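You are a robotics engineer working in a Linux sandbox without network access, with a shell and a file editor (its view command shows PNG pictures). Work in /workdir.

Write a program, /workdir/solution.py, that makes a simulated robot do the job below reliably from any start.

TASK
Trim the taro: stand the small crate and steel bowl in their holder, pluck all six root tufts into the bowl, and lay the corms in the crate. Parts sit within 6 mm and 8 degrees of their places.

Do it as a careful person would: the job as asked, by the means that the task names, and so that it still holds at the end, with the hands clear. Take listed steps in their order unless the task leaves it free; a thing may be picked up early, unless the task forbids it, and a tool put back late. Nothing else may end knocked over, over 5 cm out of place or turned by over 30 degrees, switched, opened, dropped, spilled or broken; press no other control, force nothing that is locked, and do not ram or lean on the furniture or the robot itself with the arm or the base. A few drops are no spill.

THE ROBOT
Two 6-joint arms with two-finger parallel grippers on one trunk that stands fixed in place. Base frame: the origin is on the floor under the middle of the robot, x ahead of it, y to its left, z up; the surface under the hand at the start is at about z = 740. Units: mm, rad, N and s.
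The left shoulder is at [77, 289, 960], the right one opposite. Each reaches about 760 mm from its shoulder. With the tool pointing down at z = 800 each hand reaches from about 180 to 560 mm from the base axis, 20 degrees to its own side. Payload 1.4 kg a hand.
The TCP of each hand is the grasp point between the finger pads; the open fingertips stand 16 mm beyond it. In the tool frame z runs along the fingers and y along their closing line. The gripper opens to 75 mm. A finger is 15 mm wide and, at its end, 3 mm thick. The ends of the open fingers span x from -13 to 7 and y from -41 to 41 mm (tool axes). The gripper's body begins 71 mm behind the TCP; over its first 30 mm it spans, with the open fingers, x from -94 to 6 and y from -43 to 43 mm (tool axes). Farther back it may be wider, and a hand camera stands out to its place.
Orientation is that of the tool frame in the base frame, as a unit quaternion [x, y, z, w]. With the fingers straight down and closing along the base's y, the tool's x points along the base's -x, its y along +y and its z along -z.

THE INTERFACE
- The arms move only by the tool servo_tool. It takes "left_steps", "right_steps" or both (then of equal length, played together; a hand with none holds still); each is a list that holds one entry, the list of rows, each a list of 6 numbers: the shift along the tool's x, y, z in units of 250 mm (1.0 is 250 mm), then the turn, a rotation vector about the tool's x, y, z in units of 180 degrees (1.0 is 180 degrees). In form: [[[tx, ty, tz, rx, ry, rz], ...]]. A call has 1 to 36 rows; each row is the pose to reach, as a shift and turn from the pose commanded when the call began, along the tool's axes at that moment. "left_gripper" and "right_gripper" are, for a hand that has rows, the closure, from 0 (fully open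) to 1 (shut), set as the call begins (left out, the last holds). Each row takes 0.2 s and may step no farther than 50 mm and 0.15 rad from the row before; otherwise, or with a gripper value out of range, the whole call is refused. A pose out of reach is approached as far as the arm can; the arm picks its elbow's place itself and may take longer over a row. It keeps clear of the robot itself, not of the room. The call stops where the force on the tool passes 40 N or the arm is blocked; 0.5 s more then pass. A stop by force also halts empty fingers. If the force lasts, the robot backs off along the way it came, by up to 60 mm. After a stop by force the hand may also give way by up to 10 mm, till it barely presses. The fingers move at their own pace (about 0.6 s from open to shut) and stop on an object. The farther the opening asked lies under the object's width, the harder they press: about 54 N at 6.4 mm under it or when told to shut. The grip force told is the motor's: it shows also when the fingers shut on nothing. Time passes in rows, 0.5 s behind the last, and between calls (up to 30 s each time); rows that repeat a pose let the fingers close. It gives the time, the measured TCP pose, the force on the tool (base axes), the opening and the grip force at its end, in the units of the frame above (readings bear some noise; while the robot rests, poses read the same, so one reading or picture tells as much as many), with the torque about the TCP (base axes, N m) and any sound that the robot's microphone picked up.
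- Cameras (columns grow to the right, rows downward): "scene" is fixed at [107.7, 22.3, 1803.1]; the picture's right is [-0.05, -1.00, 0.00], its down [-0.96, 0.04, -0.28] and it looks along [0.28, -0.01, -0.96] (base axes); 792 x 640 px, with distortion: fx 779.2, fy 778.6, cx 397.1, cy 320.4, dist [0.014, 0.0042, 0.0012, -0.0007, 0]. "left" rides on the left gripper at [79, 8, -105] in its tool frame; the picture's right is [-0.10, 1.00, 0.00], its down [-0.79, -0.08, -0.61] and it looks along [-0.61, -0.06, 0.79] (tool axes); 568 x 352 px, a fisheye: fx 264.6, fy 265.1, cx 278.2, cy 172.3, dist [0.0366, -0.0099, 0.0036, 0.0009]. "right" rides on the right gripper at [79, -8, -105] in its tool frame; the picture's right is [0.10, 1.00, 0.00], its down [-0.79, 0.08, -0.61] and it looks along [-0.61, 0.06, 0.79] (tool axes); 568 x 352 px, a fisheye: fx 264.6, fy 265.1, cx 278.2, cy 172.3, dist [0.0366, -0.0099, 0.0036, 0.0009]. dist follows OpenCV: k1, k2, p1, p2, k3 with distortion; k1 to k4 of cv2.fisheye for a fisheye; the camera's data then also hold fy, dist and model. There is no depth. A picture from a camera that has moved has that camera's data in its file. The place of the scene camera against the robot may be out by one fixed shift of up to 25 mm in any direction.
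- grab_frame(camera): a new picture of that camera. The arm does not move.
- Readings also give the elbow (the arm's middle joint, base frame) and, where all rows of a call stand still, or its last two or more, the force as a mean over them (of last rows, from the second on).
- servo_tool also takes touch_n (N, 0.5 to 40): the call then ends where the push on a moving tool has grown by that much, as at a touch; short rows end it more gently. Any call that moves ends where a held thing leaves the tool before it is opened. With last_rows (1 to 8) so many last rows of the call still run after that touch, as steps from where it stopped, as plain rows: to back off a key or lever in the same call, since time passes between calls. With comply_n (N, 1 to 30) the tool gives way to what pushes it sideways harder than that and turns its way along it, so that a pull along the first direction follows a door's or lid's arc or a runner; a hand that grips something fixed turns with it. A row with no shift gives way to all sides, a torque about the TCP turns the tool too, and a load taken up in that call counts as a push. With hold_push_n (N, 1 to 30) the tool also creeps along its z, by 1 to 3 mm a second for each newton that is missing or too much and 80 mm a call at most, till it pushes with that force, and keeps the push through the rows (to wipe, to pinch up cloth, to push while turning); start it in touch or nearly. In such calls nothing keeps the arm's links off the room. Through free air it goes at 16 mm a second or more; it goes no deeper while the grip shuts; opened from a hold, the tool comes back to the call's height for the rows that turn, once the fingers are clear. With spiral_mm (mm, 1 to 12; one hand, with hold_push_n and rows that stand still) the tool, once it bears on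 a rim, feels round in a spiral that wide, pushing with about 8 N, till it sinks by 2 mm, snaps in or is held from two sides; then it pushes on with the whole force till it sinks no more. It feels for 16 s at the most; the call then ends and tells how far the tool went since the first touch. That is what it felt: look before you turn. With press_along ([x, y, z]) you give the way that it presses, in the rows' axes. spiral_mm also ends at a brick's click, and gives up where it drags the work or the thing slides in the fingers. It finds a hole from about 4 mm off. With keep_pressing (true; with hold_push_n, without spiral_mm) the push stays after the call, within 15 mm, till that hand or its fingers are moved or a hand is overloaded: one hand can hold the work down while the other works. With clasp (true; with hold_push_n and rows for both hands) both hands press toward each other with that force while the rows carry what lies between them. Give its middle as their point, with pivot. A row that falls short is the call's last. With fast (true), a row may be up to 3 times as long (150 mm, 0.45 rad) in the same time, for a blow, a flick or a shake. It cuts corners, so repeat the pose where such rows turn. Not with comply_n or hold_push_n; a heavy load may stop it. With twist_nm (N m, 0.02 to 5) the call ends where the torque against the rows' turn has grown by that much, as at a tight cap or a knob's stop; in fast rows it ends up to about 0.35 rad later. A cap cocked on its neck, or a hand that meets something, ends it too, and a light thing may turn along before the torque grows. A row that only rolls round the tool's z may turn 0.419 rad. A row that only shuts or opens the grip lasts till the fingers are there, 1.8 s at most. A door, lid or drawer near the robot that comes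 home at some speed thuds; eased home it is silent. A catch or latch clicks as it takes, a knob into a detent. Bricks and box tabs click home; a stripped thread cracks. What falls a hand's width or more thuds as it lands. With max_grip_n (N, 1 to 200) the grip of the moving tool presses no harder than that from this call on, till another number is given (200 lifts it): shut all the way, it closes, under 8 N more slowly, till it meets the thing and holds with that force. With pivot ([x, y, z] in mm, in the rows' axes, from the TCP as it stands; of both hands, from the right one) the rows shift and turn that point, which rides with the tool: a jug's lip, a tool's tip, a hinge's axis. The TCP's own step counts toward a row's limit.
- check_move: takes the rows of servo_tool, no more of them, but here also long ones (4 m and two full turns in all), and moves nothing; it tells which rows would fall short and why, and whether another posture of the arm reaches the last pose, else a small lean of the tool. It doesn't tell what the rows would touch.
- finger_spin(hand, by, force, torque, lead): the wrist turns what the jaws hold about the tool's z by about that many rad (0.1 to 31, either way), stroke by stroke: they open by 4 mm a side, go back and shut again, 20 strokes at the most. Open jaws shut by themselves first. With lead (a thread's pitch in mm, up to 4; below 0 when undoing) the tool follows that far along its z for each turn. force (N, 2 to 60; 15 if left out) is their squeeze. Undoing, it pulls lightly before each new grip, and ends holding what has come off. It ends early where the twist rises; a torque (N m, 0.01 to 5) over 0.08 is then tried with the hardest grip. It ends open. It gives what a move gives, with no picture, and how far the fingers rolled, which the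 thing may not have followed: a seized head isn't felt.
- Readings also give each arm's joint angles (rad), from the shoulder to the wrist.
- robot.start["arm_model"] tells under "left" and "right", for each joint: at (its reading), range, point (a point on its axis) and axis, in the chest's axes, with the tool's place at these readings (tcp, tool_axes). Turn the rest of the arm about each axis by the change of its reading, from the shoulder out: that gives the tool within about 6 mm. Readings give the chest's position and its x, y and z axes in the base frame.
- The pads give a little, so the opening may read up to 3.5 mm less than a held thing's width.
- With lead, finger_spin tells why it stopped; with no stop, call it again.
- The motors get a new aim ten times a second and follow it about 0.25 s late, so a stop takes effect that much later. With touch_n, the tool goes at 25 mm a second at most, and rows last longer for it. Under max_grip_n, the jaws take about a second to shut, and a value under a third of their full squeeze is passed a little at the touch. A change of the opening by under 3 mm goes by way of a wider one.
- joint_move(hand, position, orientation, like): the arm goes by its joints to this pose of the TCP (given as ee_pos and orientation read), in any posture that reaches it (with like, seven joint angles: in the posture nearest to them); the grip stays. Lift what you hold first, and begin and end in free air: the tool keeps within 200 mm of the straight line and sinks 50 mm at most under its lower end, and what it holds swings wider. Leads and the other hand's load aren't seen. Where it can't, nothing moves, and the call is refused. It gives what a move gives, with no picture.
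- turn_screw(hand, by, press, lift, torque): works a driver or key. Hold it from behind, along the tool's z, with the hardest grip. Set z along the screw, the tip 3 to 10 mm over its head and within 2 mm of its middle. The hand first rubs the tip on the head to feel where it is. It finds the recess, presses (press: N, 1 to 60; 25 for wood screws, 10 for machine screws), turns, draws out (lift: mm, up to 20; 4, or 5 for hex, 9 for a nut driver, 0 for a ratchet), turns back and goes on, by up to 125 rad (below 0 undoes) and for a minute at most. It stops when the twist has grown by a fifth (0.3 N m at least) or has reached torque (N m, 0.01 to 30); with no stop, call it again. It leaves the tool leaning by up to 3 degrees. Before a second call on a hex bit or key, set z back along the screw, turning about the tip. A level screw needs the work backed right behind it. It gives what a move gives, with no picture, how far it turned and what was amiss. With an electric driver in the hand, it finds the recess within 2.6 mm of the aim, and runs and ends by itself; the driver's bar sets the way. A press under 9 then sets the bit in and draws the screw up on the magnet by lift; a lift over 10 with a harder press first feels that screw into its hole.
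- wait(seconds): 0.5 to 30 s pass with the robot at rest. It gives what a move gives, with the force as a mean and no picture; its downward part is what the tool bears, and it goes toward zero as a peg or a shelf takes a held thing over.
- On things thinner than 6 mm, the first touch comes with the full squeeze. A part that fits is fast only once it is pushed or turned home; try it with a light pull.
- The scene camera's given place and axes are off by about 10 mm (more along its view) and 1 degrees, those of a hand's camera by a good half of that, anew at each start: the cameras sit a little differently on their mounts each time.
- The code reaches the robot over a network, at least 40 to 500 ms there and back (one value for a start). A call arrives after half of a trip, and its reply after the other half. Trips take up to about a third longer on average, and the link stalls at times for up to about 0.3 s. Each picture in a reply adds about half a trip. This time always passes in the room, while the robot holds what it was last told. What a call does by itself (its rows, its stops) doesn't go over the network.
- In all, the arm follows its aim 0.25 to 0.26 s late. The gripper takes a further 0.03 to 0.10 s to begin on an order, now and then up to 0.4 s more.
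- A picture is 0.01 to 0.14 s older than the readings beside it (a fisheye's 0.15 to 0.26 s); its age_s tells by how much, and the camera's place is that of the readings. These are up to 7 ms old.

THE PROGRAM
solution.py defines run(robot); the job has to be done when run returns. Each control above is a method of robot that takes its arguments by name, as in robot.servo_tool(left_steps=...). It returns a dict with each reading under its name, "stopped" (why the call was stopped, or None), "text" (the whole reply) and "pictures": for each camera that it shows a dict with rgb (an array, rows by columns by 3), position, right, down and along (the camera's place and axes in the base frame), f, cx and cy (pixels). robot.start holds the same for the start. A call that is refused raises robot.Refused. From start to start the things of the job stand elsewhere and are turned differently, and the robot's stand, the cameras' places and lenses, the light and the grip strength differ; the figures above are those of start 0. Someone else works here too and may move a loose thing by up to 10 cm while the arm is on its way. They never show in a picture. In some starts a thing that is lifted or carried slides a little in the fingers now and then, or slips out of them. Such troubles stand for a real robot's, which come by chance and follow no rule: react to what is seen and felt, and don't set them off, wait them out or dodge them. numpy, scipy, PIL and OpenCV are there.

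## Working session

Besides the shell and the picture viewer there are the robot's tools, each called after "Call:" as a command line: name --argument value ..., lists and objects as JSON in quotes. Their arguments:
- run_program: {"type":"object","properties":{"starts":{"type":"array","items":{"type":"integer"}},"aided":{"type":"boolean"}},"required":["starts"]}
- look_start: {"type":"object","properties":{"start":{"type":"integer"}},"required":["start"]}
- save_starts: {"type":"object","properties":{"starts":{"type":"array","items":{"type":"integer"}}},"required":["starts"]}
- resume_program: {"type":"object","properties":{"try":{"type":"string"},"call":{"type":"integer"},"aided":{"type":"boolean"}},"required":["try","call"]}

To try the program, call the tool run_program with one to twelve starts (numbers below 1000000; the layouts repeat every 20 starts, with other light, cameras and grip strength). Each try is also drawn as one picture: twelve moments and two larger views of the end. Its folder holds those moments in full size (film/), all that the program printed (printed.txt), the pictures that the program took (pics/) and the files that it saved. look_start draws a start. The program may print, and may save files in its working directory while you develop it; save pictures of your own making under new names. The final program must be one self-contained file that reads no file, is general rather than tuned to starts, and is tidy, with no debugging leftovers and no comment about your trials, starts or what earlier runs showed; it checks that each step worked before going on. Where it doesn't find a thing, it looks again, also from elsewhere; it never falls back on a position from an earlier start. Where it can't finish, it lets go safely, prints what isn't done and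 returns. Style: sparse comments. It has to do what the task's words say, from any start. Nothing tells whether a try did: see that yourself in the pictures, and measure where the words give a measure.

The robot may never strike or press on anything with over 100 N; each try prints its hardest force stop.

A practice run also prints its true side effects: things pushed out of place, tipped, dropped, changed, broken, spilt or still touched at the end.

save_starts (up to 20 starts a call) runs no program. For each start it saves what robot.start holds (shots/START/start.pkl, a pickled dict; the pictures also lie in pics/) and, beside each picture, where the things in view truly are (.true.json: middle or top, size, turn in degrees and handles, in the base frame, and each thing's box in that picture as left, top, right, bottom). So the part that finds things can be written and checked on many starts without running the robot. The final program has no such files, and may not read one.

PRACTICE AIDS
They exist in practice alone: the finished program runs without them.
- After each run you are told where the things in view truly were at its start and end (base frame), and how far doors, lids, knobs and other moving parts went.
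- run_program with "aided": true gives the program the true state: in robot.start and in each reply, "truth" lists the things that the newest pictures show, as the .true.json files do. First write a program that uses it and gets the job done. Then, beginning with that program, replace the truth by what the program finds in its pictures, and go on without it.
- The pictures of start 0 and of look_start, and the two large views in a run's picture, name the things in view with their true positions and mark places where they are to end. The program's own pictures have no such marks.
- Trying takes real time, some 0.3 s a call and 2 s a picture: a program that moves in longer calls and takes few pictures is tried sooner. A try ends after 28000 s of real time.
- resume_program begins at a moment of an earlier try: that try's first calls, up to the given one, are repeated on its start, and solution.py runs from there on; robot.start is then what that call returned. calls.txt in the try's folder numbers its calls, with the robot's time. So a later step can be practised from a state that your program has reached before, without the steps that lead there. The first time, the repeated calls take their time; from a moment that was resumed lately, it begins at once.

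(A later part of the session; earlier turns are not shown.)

Call:
run_program --starts '[4,6,8,12,13,17,19,25]' --aided true

```text
start 4: the program ran to its end; ended at 1018 s after 418 calls; force stops 0; side effects: none; picture: runs/010_start4/film.png
truly, at the start (base frame, mm): small crate middle [657.0, 242.0, 777.0], turned -16.0 degrees; steel bowl middle [570.0, -384.0, 771.0], turned 79.0 degrees; taro corm middle [477.0, 135.0, 761.0], turned -17.0 degrees; root tuft middle [479.0, 145.0, 796.0], turned -17.0 degrees; taro corm middle [427.0, 4.0, 760.0], turned 15.0 degrees; root tuft middle [429.0, -7.0, 791.0], turned 15.0 degrees; taro corm middle [450.0, -78.0, 759.0], turned 2.0 degrees; root tuft middle [449.0, -77.0, 793.0], turned 2.0 degrees; taro corm middle [469.0, -165.0, 758.0], turned -19.0 degrees; root tuft middle [459.0, -174.0, 786.0], turned -19.0 degrees; taro corm middle [480.0, -241.0, 760.0], turned 4.0 degrees; root tuft middle [476.0, -246.0, 794.0], turned 4.0 degrees; taro corm middle [427.0, -359.0, 759.0], turned 37.0 degrees; root tuft middle [419.0, -348.0, 789.0], turned 37.0 degrees
truly, at the end (base frame, mm): small crate middle [617.0, -38.0, 781.0], turned -90.0 degrees; steel bowl middle [620.0, -245.0, 775.0], turned 98.0 degrees; taro corm middle [583.0, -100.0, 769.0], turned 178.0 degrees; root tuft middle [643.0, -220.0, 765.0], turned -65.0 degrees; taro corm middle [583.0, -39.0, 769.0], turned 28.0 degrees; root tuft middle [655.0, -242.0, 760.0], turned -1.0 degrees; taro corm middle [588.0, 24.0, 769.0], turned 1.0 degrees; root tuft middle [612.0, -221.0, 760.0], turned 112.0 degrees; taro corm middle [644.0, -34.0, 768.0], turned -22.0 degrees; root tuft middle [589.0, -255.0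, 760.0], turned -33.0 degrees; taro corm middle [647.0, 26.0, 770.0], turned 137.0 degrees; root tuft middle [628.0, -257.0, 760.0], turned 49.0 degrees; taro corm middle [646.0, -100.0, 768.0], turned -102.0 degrees; root tuft middle [611.0, -250.0, 777.0], turned 136.0 degrees
5 tufts are seen in the bowl

start 6: the program ran to its end; ended at 887 s after 358 calls; force stops 0; side effects: none; picture: runs/010_start6/film.png
truly, at the start (base frame, mm): small crate middle [503.0, 250.0, 777.0], turned 114.0 degrees; steel bowl middle [532.0, -476.0, 771.0], turned 113.0 degrees; taro corm middle [390.0, 65.0, 761.0], turned -3.0 degrees; root tuft middle [389.0, 76.0, 796.0], turned -3.0 degrees; taro corm middle [327.0, -46.0, 760.0], turned 15.0 degrees; root tuft middle [329.0, -57.0, 791.0], turned 15.0 degrees; taro corm middle [350.0, -128.0, 759.0], turned 2.0 degrees; root tuft middle [349.0, -127.0, 793.0], turned 2.0 degrees; taro corm middle [309.0, -235.0, 758.0], turned -34.0 degrees; root tuft middle [296.0, -241.0, 786.0], turned -34.0 degrees; taro corm middle [406.0, -287.0, 761.0], turned -7.0 degrees; root tuft middle [401.0, -291.0, 794.0], turned -7.0 degrees; taro corm middle [334.0, -378.0, 759.0], turned -13.0 degrees; root tuft middle [337.0, -364.0, 789.0], turned -13.0 degrees; leaflet middle [728.0, -149.0, 873.0], turned -85.0 degrees
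truly, at the end (base frame, mm): small crate middle [518.0, -88.0, 781.0], turned 90.0 degrees; steel bowl middle [520.0, -296.0, 775.0], turned 136.0 degrees; taro corm middle [488.0, -83.0, 769.0], turned -159.0 degrees; root tuft middle [519.0, -303.0, 760.0], turned -63.0 degrees; taro corm middle [550.0, -158.0, 769.0], turned 74.0 degrees; root tuft middle [564.0, -164.0, 798.0], turned 74.0 degrees; taro corm middle [489.0, -159.0, 768.0], turned 62.0 degrees; root tuft middle [536.0, -269.0, 761.0], turned 74.0 degrees; taro corm middle [486.0, -20.0, 768.0], turned 7.0 degrees; root tuft middle [512.0, -279.0, 760.0], turned -97.0 degrees; taro corm middle [551.0, -24.0, 769.0], turned 83.0 degrees; root tuft middle [492.0, -320.0, 761.0], turned -28.0 degrees; taro corm middle [551.0, -86.0, 768.0], turned -119.0 degrees; root tuft middle [530.0, -331.0, 761.0], turned -30.0 degrees
5 tufts are seen in the bowl

start 8: the program ran to its end; ended at 791 s after 312 calls; force stops 0; side effects: none; picture: runs/010_start8/film.png
truly, at the start (base frame, mm): small crate middle [585.0, 366.0, 777.0], turned 47.0 degrees; steel bowl middle [753.0, -477.0, 771.0], turned 50.0 degrees; taro corm middle [519.0, 164.0, 761.0], turned 27.0 degrees; root tuft middle [513.0, 173.0, 796.0], turned 27.0 degrees; taro corm middle [427.0, 54.0, 760.0], turned 15.0 degrees; root tuft middle [429.0, 43.0, 791.0], turned 15.0 degrees; taro corm middle [450.0, -28.0, 759.0], turned 2.0 degrees; root tuft middle [449.0, -27.0, 793.0], turned 2.0 degrees; taro corm middle [454.0, -218.0, 758.0], turned -8.0 degrees; root tuft middle [446.0, -229.0, 786.0], turned -8.0 degrees; taro corm middle [536.0, -338.0, 760.0], turned -108.0 degrees; root tuft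 middle [533.0, -333.0, 794.0], turned -108.0 degrees; taro corm middle [433.0, -315.0, 759.0], turned 19.0 degrees; root tuft middle [428.0, -302.0, 789.0], turned 19.0 degrees
truly, at the end (base frame, mm): small crate middle [621.0, 9.0, 781.0], turned -90.0 degrees; steel bowl middle [752.0, -477.0, 771.0], turned 50.0 degrees; taro corm middle [519.0, 164.0, 761.0], turned 27.0 degrees; root tuft middle [513.0, 173.0, 796.0], turned 27.0 degrees; taro corm middle [427.0, 54.0, 760.0], turned 15.0 degrees; root tuft middle [429.0, 43.0, 791.0], turned 15.0 degrees; taro corm middle [450.0, -28.0, 759.0], turned 2.0 degrees; root tuft middle [449.0, -27.0, 793.0], turned 2.0 degrees; taro corm middle [454.0, -218.0, 758.0], turned -8.0 degrees; root tuft middle [446.0, -229.0, 786.0], turned -8.0 degrees; taro corm middle [536.0, -338.0, 760.0], turned -108.0 degrees; root tuft middle [533.0, -333.0, 794.0], turned -108.0 degrees; taro corm middle [433.0, -315.0, 759.0], turned 19.0 degrees; root tuft middle [428.0, -302.0, 789.0], turned 19.0 degrees
eption, another exception occurred:

Traceback (most recent call last):
  File "solution.py", line 1987, in run
    job.work(); job.finish(); print("; ".join(job.left_to_do()) or "Done.")
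    ~~~~~~~~^^
  File "solution.py", line 1910, in work
    note('SETBACK',setback) #dev
    ~~~~^^^^^^^^^^^^^^^^^^^
  File "solution.py", line 1937, in note
    if len(NOW)>2+9: raise RuntimeError('too many setbacks')
                     ^^^^^^^^^^^^^^^^^^^^^^^^^^^^^^^^^^^^^^^
RuntimeError: too many setbacks

start 12: the program ran to its end; ended at 1080 s after 441 calls; force stops 0; side effects: none; picture: runs/010_start12/film.png
truly, at the start (base frame, mm): small crate middle [481.0, 358.0, 777.0], turned 42.0 degrees; steel bowl middle [432.0, -458.0, 771.0], turned 22.0 degrees; taro corm middle [500.0, 162.0, 761.0], turned 24.0 degrees; root tuft middle [494.0, 172.0, 796.0], turned 24.0 degrees; taro corm middle [377.0, 54.0, 760.0], turned 15.0 degrees; root tuft middle [379.0, 43.0, 791.0], turned 15.0 degrees; taro corm middle [400.0, -28.0, 759.0], turned 2.0 degrees; root tuft middle [399.0, -27.0, 793.0], turned 2.0 degrees; taro corm middle [403.0, -119.0, 758.0], turned -48.0 degrees; root tuft middle [389.0, -122.0, 786.0], turned -48.0 degrees; taro corm middle [541.0, -292.0, 760.0], turned 136.0 degrees; root tuft middle [547.0, -292.0, 794.0], turned 136.0 degrees; taro corm middle [435.0, -308.0, 759.0], turned 0.0 degrees; root tuft middle [435.0, -294.0, 789.0], turned 0.0 degrees
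truly, at the end (base frame, mm): small crate middle [568.0, 7.0, 781.0], turned -90.0 degrees; steel bowl middle [569.0, -195.0, 775.0], turned 88.0 degrees; taro corm middle [602.0, 71.0, 770.0], turned 73.0 degrees; root tuft middle [531.0, -191.0, 764.0], turned 9.0 degrees; taro corm middle [540.0, 81.0, 769.0], turned 2.0 degrees; root tuft middle [581.0, -164.0, 760.0], turned 27.0 degrees; taro corm middle [538.0, -56.0, 769.0], turned 161.0 degrees; root tuft middle [606.0, -195.0, 761.0], turned 8.0 degrees; taro corm middle [544.0, 7.0, 769.0], turned -2.0 degrees; root tuft middle [561.0, -196.0, 759.0], turned -37.0 degrees; taro corm middle [601.0, -59.0, 769.0], turned 87.0 degrees; root tuft middle [577.0, -228.0, 759.0], turned 159.0 degrees; taro corm middle [597.0, 7.0, 769.0], turned 102.0 degrees; root tuft middle [583.0, -202.0, 771.0], turned -11.0 degrees
Done.

start 13: the program ran to its end; ended at 1059 s after 382 calls; force stops 0; side effects: none; picture: runs/010_start13/film.png
truly, at the start (base frame, mm): small crate middle [487.0, 381.0, 777.0], turned 115.0 degrees; steel bowl middle [502.0, -532.0, 771.0], turned -103.0 degrees; taro corm middle [470.0, 156.0, 761.0], turned -4.0 degrees; root tuft middle [469.0, 167.0, 796.0], turned -4.0 degrees; taro corm middle [327.0, 54.0, 760.0], turned 15.0 degrees; root tuft middle [329.0, 43.0, 791.0], turned 15.0 degrees; taro corm middle [350.0, -28.0, 759.0], turned 2.0 degrees; root tuft middle [349.0, -27.0, 793.0], turned 2.0 degrees; taro corm middle [402.0, -215.0, 758.0], turned 0.0 degrees; root tuft middle [395.0, -227.0, 786.0], turned 0.0 degrees; taro corm middle [510.0, -326.0, 760.0], turned 21.0 degrees; root tuft middle [508.0, -331.0, 794.0], turned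 21.0 degrees; taro corm middle [322.0, -305.0, 759.0], turned 17.0 degrees; root tuft middle [318.0, -291.0, 789.0], turned 17.0 degrees
truly, at the end (base frame, mm): small crate middle [516.0, 7.0, 781.0], turned 90.0 degrees; steel bowl middle [519.0, -196.0, 775.0], turned -65.0 degrees; taro corm middle [480.0, 10.0, 769.0], turned -94.0 degrees; root tuft middle [499.0, -190.0, 760.0], turned 11.0 degrees; taro corm middle [488.0, -63.0, 769.0], turned 2.0 degrees; root tuft middle [539.0, -163.0, 764.0], turned 27.0 degrees; taro corm middle [488.0, 78.0, 768.0], turned 144.0 degrees; root tuft middle [555.0, -188.0, 761.0], turned 11.0 degrees; taro corm middle [542.0, 80.0, 768.0], turned -139.0 degrees; root tuft middle [518.0, -227.0, 760.0], turned -34.0 degrees; taro corm middle [550.0, -59.0, 769.0], turned -79.0 degrees; root tuft middle [524.0, -197.0, 759.0], turned 157.0 degrees; taro corm middle [546.0, 7.0, 768.0], turned -69.0 degrees; root tuft middle [489.0, -216.0, 761.0], turned 106.0 degrees
Done.

start 17: the program ran to its end; ended at 1002 s after 409 calls; force stops 0; side effects: none; picture: runs/010_start17/film.png
truly, at the start (base frame, mm): small crate middle [668.0, 341.0, 777.0], turned -180.0 degrees; steel bowl middle [562.0, -443.0, 771.0], turned -164.0 degrees; taro corm middle [422.0, 152.0, 761.0], turned -40.0 degrees; root tuft middle [428.0, 161.0, 796.0], turned -40.0 degrees; taro corm middle [427.0, 54.0, 760.0], turned 15.0 degrees; root tuft middle [429.0, 43.0, 791.0], turned 15.0 degrees; taro corm middle [450.0, -28.0, 759.0], turned 2.0 degrees; root tuft middle [449.0, -27.0, 793.0], turned 2.0 degrees; taro corm middle [458.0, -198.0, 758.0], turned 0.0 degrees; root tuft middle [451.0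, -210.0, 786.0], turned 0.0 degrees; taro corm middle [554.0, -291.0, 760.0], turned 15.0 degrees; root tuft middle [552.0, -299.0, 793.0], turned 15.0 degrees; taro corm middle [414.0, -318.0, 759.0], turned 5.0 degrees; root tuft middle [413.0, -304.0, 789.0], turned 5.0 degrees
truly, at the end (base frame, mm): small crate middle [618.0, 11.0, 781.0], turned 89.0 degrees; steel bowl middle [618.0, -195.0, 775.0], turned -130.0 degrees; taro corm middle [633.0, -54.0, 770.0], turned 139.0 degrees; root tuft middle [586.0, -178.0, 761.0], turned -55.0 degrees; taro corm middle [615.0, 64.0, 769.0], turned 30.0 degrees; root tuft middle [630.0, -174.0, 760.0], turned 31.0 degrees; taro corm middle [577.0, 87.0, 769.0], turned -129.0 degrees; root tuft middle [650.0, -191.0, 761.0], turned -4.0 degrees; taro corm middle [592.0, 13.0, 768.0], turned -24.0 degrees; root tuft middle [592.0, -211.0, 760.0], turned 17.0 degrees; taro corm middle [667.0, 0.0, 769.0], turned 120.0 degrees; root tuft middle [629.0, -214.0, 759.0], turned 87.0 degrees; taro corm middle [662.0, 71.0, 768.0], turned 108.0 degrees; root tuft middle [610.0, -190.0, 762.0], turned -10.0 degrees
Done.

start 19: the program ran to its end; ended at 1012 s after 393 calls; force stops 0; side effects: none; picture: runs/010_start19/film.png
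truly, at the start (base frame, mm): small crate middle [715.0, 248.0, 777.0], turned 67.0 degrees; steel bowl middle [543.0, -499.0, 771.0], turned -140.0 degrees; taro corm middle [447.0, 138.0, 761.0], turned 6.0 degrees; root tuft middle [445.0, 149.0, 796.0], turned 6.0 degrees; taro corm middle [427.0, 4.0, 760.0], turned 15.0 degrees; root tuft middle [429.0, -7.0, 791.0], turned 15.0 degrees; taro corm middle [450.0, -78.0, 759.0], turned 2.0 degrees; root tuft middle [449.0, -77.0, 793.0], turned 2.0 degrees; taro corm middle [482.0, -225.0, 758.0], turned -38.0 degrees; root tuft middle [469.0, -230.0, 786.0], turned -38.0 degrees; taro corm middle [386.0, -432.0, 760.0], turned -23.0 degrees; root tuft middle [381.0, -435.0, 794.0], turned -23.0 degrees; taro corm middle [441.0, -323.0, 759.0], turned -12.0 degrees; root tuft middle [444.0, -309.0, 789.0], turned -12.0 degrees
truly, at the end (base frame, mm): small crate middle [619.0, -38.0, 781.0], turned 90.0 degrees; steel bowl middle [620.0, -245.0, 775.0], turned -105.0 degrees; taro corm middle [589.0, -106.0, 769.0], turned 165.0 degrees; root tuft middle [597.0, -267.0, 760.0], turned -27.0 degrees; taro corm middle [634.0, 20.0, 769.0], turned 33.0 degrees; root tuft middle [655.0, -236.0, 760.0], turned -3.0 degrees; taro corm middle [587.0, -60.0, 770.0], turned 128.0 degrees; root tuft middle [636.0, -214.0, 761.0], turned 34.0 degrees; taro corm middle [649.0, -97.0, 768.0], turned 55.0 degrees; root tuft middle [610.0, -213.0, 759.0], turned 94.0 degrees; taro corm middle [584.0, 37.0, 769.0], turned -137.0 degrees; root tuft middle [629.0, -248.0, 760.0], turned 18.0 degrees; taro corm middle [663.0, -37.0, 768.0], turned 95.0 degrees; root tuft middle [641.0, -275.0, 761.0], turned -2.0 degrees
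Done.

start 25: the program ran to its end; ended at 991 s after 414 calls; force stops 0; side effects: none; picture: runs/010_start25/film.png
truly, at the start (base frame, mm): small crate middle [523.0, 374.0, 777.0], turned -19.0 degrees; steel bowl middle [612.0, -462.0, 771.0], turned -48.0 degrees; taro corm middle [410.0, 151.0, 761.0], turned -20.0 degrees; root tuft middle [413.0, 161.0, 796.0], turned -20.0 degrees; taro corm middle [427.0, 54.0, 760.0], turned 15.0 degrees; root tuft middle [429.0, 43.0, 791.0], turned 15.0 degrees; taro corm middle [450.0, -28.0, 759.0], turned 2.0 degrees; root tuft middle [449.0, -27.0, 793.0], turned 2.0 degrees; taro corm middle [413.0, -101.0, 758.0], turned -13.0 degrees; root tuft middle [404.0, -111.0, 786.0], turned -13.0 degrees; taro corm middle [396.0, -189.0, 760.0], turned 79.0 degrees; root tuft middle [399.0, -194.0, 794.0], turned 79.0 degrees; taro corm middle [421.0, -273.0, 759.0], turned 4.0 degrees; root tuft middle [420.0, -258.0, 789.0], turned 4.0 degrees
truly, at the end (base frame, mm): small crate middle [619.0, 12.0, 781.0], turned -90.0 degrees; steel bowl middle [618.0, -195.0, 775.0], turned -23.0 degrees; taro corm middle [599.0, 8.0, 770.0], turned -12.0 degrees; root tuft middle [589.0, -173.0, 761.0], turned -38.0 degrees; taro corm middle [595.0, 66.0, 769.0], turned -176.0 degrees; root tuft middle [635.0, -168.0, 760.0], turned 55.0 degrees; taro corm middle [637.0, -59.0, 768.0], turned -17.0 degrees; root tuft middle [656.0, -193.0, 761.0], turned 15.0 degrees; taro corm middle [589.0, -60.0, 768.0], turned -96.0 degrees; taro corm middle [657.0, 70.0, 769.0], turned 105.0 degrees; root tuft middle [615.0, -188.0, 759.0], turned 6.0 degrees; taro corm middle [656.0, 10.0, 768.0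], turned -91.0 degrees; root tuft middle [636.0, -226.0, 760.0], turned -14.0 degrees
Done.
```

```bash
cd /workdir; for s in 4 6 8 12 13 17 19 25; do echo "== $s: $(grep -E "SETBACK" runs/010_start$s/dev.txt | cut -c1-70 | head -4 | tr '\n' ';')"; grep "in bowl" runs/010_start$s/dev.txt | awk '{printf "%s/%s ",$5,$7}'; echo;  done; grep -n "tuft score" runs/010_start6/dev.txt | tr '\n' ' '; grep -h "tuft score" runs/010_*/dev.txt | awk '{print int($5*10)}' | sort -n | uniq -c | tr '\n' ';'; grep survey runs/010_start6/dev.txt | cut -c1-500; sed -n '/SEAT bowl/,$p' runs/010_start8/dev.txt | head -12 | cut -c1-200
```

```text
== 4: [269 654s] SETBACK the tuft is not seen in the bowl;
1/0 2/1 3/2 4/3 5/4 5/5 
== 6: 
1/0 2/1 3/2 4/3 5/4 
== 8: [67 180s] SETBACK the crate does not sit in its place;[84 222s] SETBACK the crate is not where it was;[121 299s] SETBACK the crate does not sit in its place;[164 395s] SETBACK the bowl is not where it was;

== 12: [356 873s] SETBACK no free way for the left arm;
1/0 2/1 3/2 4/3 5/4 6/5 
== 13: 
1/0 2/1 3/2 4/3 5/4 6/5 
== 17: [236 588s] SETBACK the tuft is not seen in the bowl;
1/0 2/1 3/2 4/3 4/4 6/4 
== 19: 
1/0 2/1 3/2 4/3 5/4 6/5 
== 25: [198 456s] SETBACK the tuft came off before the corm was held;
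1/0 2/1 3/2 5/4 6/5 
51:[97 229s]   tuft score 0.38 55:[100 242s]   tuft score 0.72 59:[102 246s]   tuft score 0.67 78:[128 308s]   tuft score 0.74 82:[130 313s]   tuft score 0.65 101:[156 378s]   tuft score 0.59 105:[158 384s]   tuft score 0.61 124:[186 452s]   tuft score 0.70 128:[188 457s]   tuft score 0.73 147:[213 524s]   tuft score 0.61 151:[215 528s]   tuft score 0.64       1 0;      1 3;      6 5;     13 6;     37 7;     26 8;[40 97s] survey [('crate', [510.0, 243.0, 738.0], False, 0), ('bowl', [533.0, -481.0, 740.0], False, 0), ('corm', [356.0, -135.0, 760.0], True, False), ('corm', [397.0, 59.0, 760.0], True, False), ('corm', [410.0, -293.0, 760.0], True, False), ('corm', [333.0, -52.0, 760.0], False, False), ('corm', [336.0, -382.0, 760.0], True, False), ('corm', [313.0, -241.0, 759.0], True, False)]
[356 878s] survey [('crate', [524.0, -97.0, 743.0], False, 0), ('bowl', [522.0, -302.0, 743.0], False, 0), ('corm', [554.0, -94.0, 768.0], False, True), ('corm', [557.0, -31.0, 768.0], False, True), ('corm', [494.0, -88.0, 768.0], False, True), ('corm', [553.0, -162.0, 769.0], False, True), ('corm', [491.0, -28.0, 768.0], False, True), ('corm', [495.0, -160.0, 769.0], False, True)]
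[159 379s] SEAT bowl
[160 383s]   wall grip bowl cost 3.1 True lean 49
[162 388s]   refit bowl 1 share 0.59 [ 2.26 -2.87  0.28]
[162 388s]     truth err bowl [-0.1  2.6  0.6] yaw -50 tilt 0
[162 388s]   wall grip bowl cost 3.3 True lean 59
[164 395s]   refit bowl 1 share 0.26 [10.82 -1.05  0.69]
[164 395s] SETBACK the bowl is not where it was
[183 446s]   vessel crate share 0.92 [622.66   4.76 743.53]
[183 446s]   vessel bowl share 0.90 [ 756.48 -478.54  740.  ]
[183 446s] survey [('crate', [622.0, 6.0, 743.0], False, 0), ('bowl', [756.0, -479.0, 740.0], False, 0), ('corm', [454.0, -34.0, 759.0], True, False), ('corm', [522.0, 161.0, 760.0], False, False), ('
[183 446s] SEAT bowl
[183 446s]   wall grip bowl cost 3.5 True lean 59
```

```bash
cd /workdir && wc -l src/*.py && ls runs | tail -20
```

```text
  235 src/1_kin.py
  426 src/2_view.py
  202 src/3_world.py
  213 src/4_find.py
  250 src/5_move.py
  601 src/6_job.py
 1927 total
009_start12
009_start13
009_start14
009_start15
009_start16
009_start17
009_start18
009_start19
009_start25
009_start4
009_start6
009_start8
010_start12
010_start13
010_start17
010_start19
010_start25
010_start4
010_start6
010_start8
```

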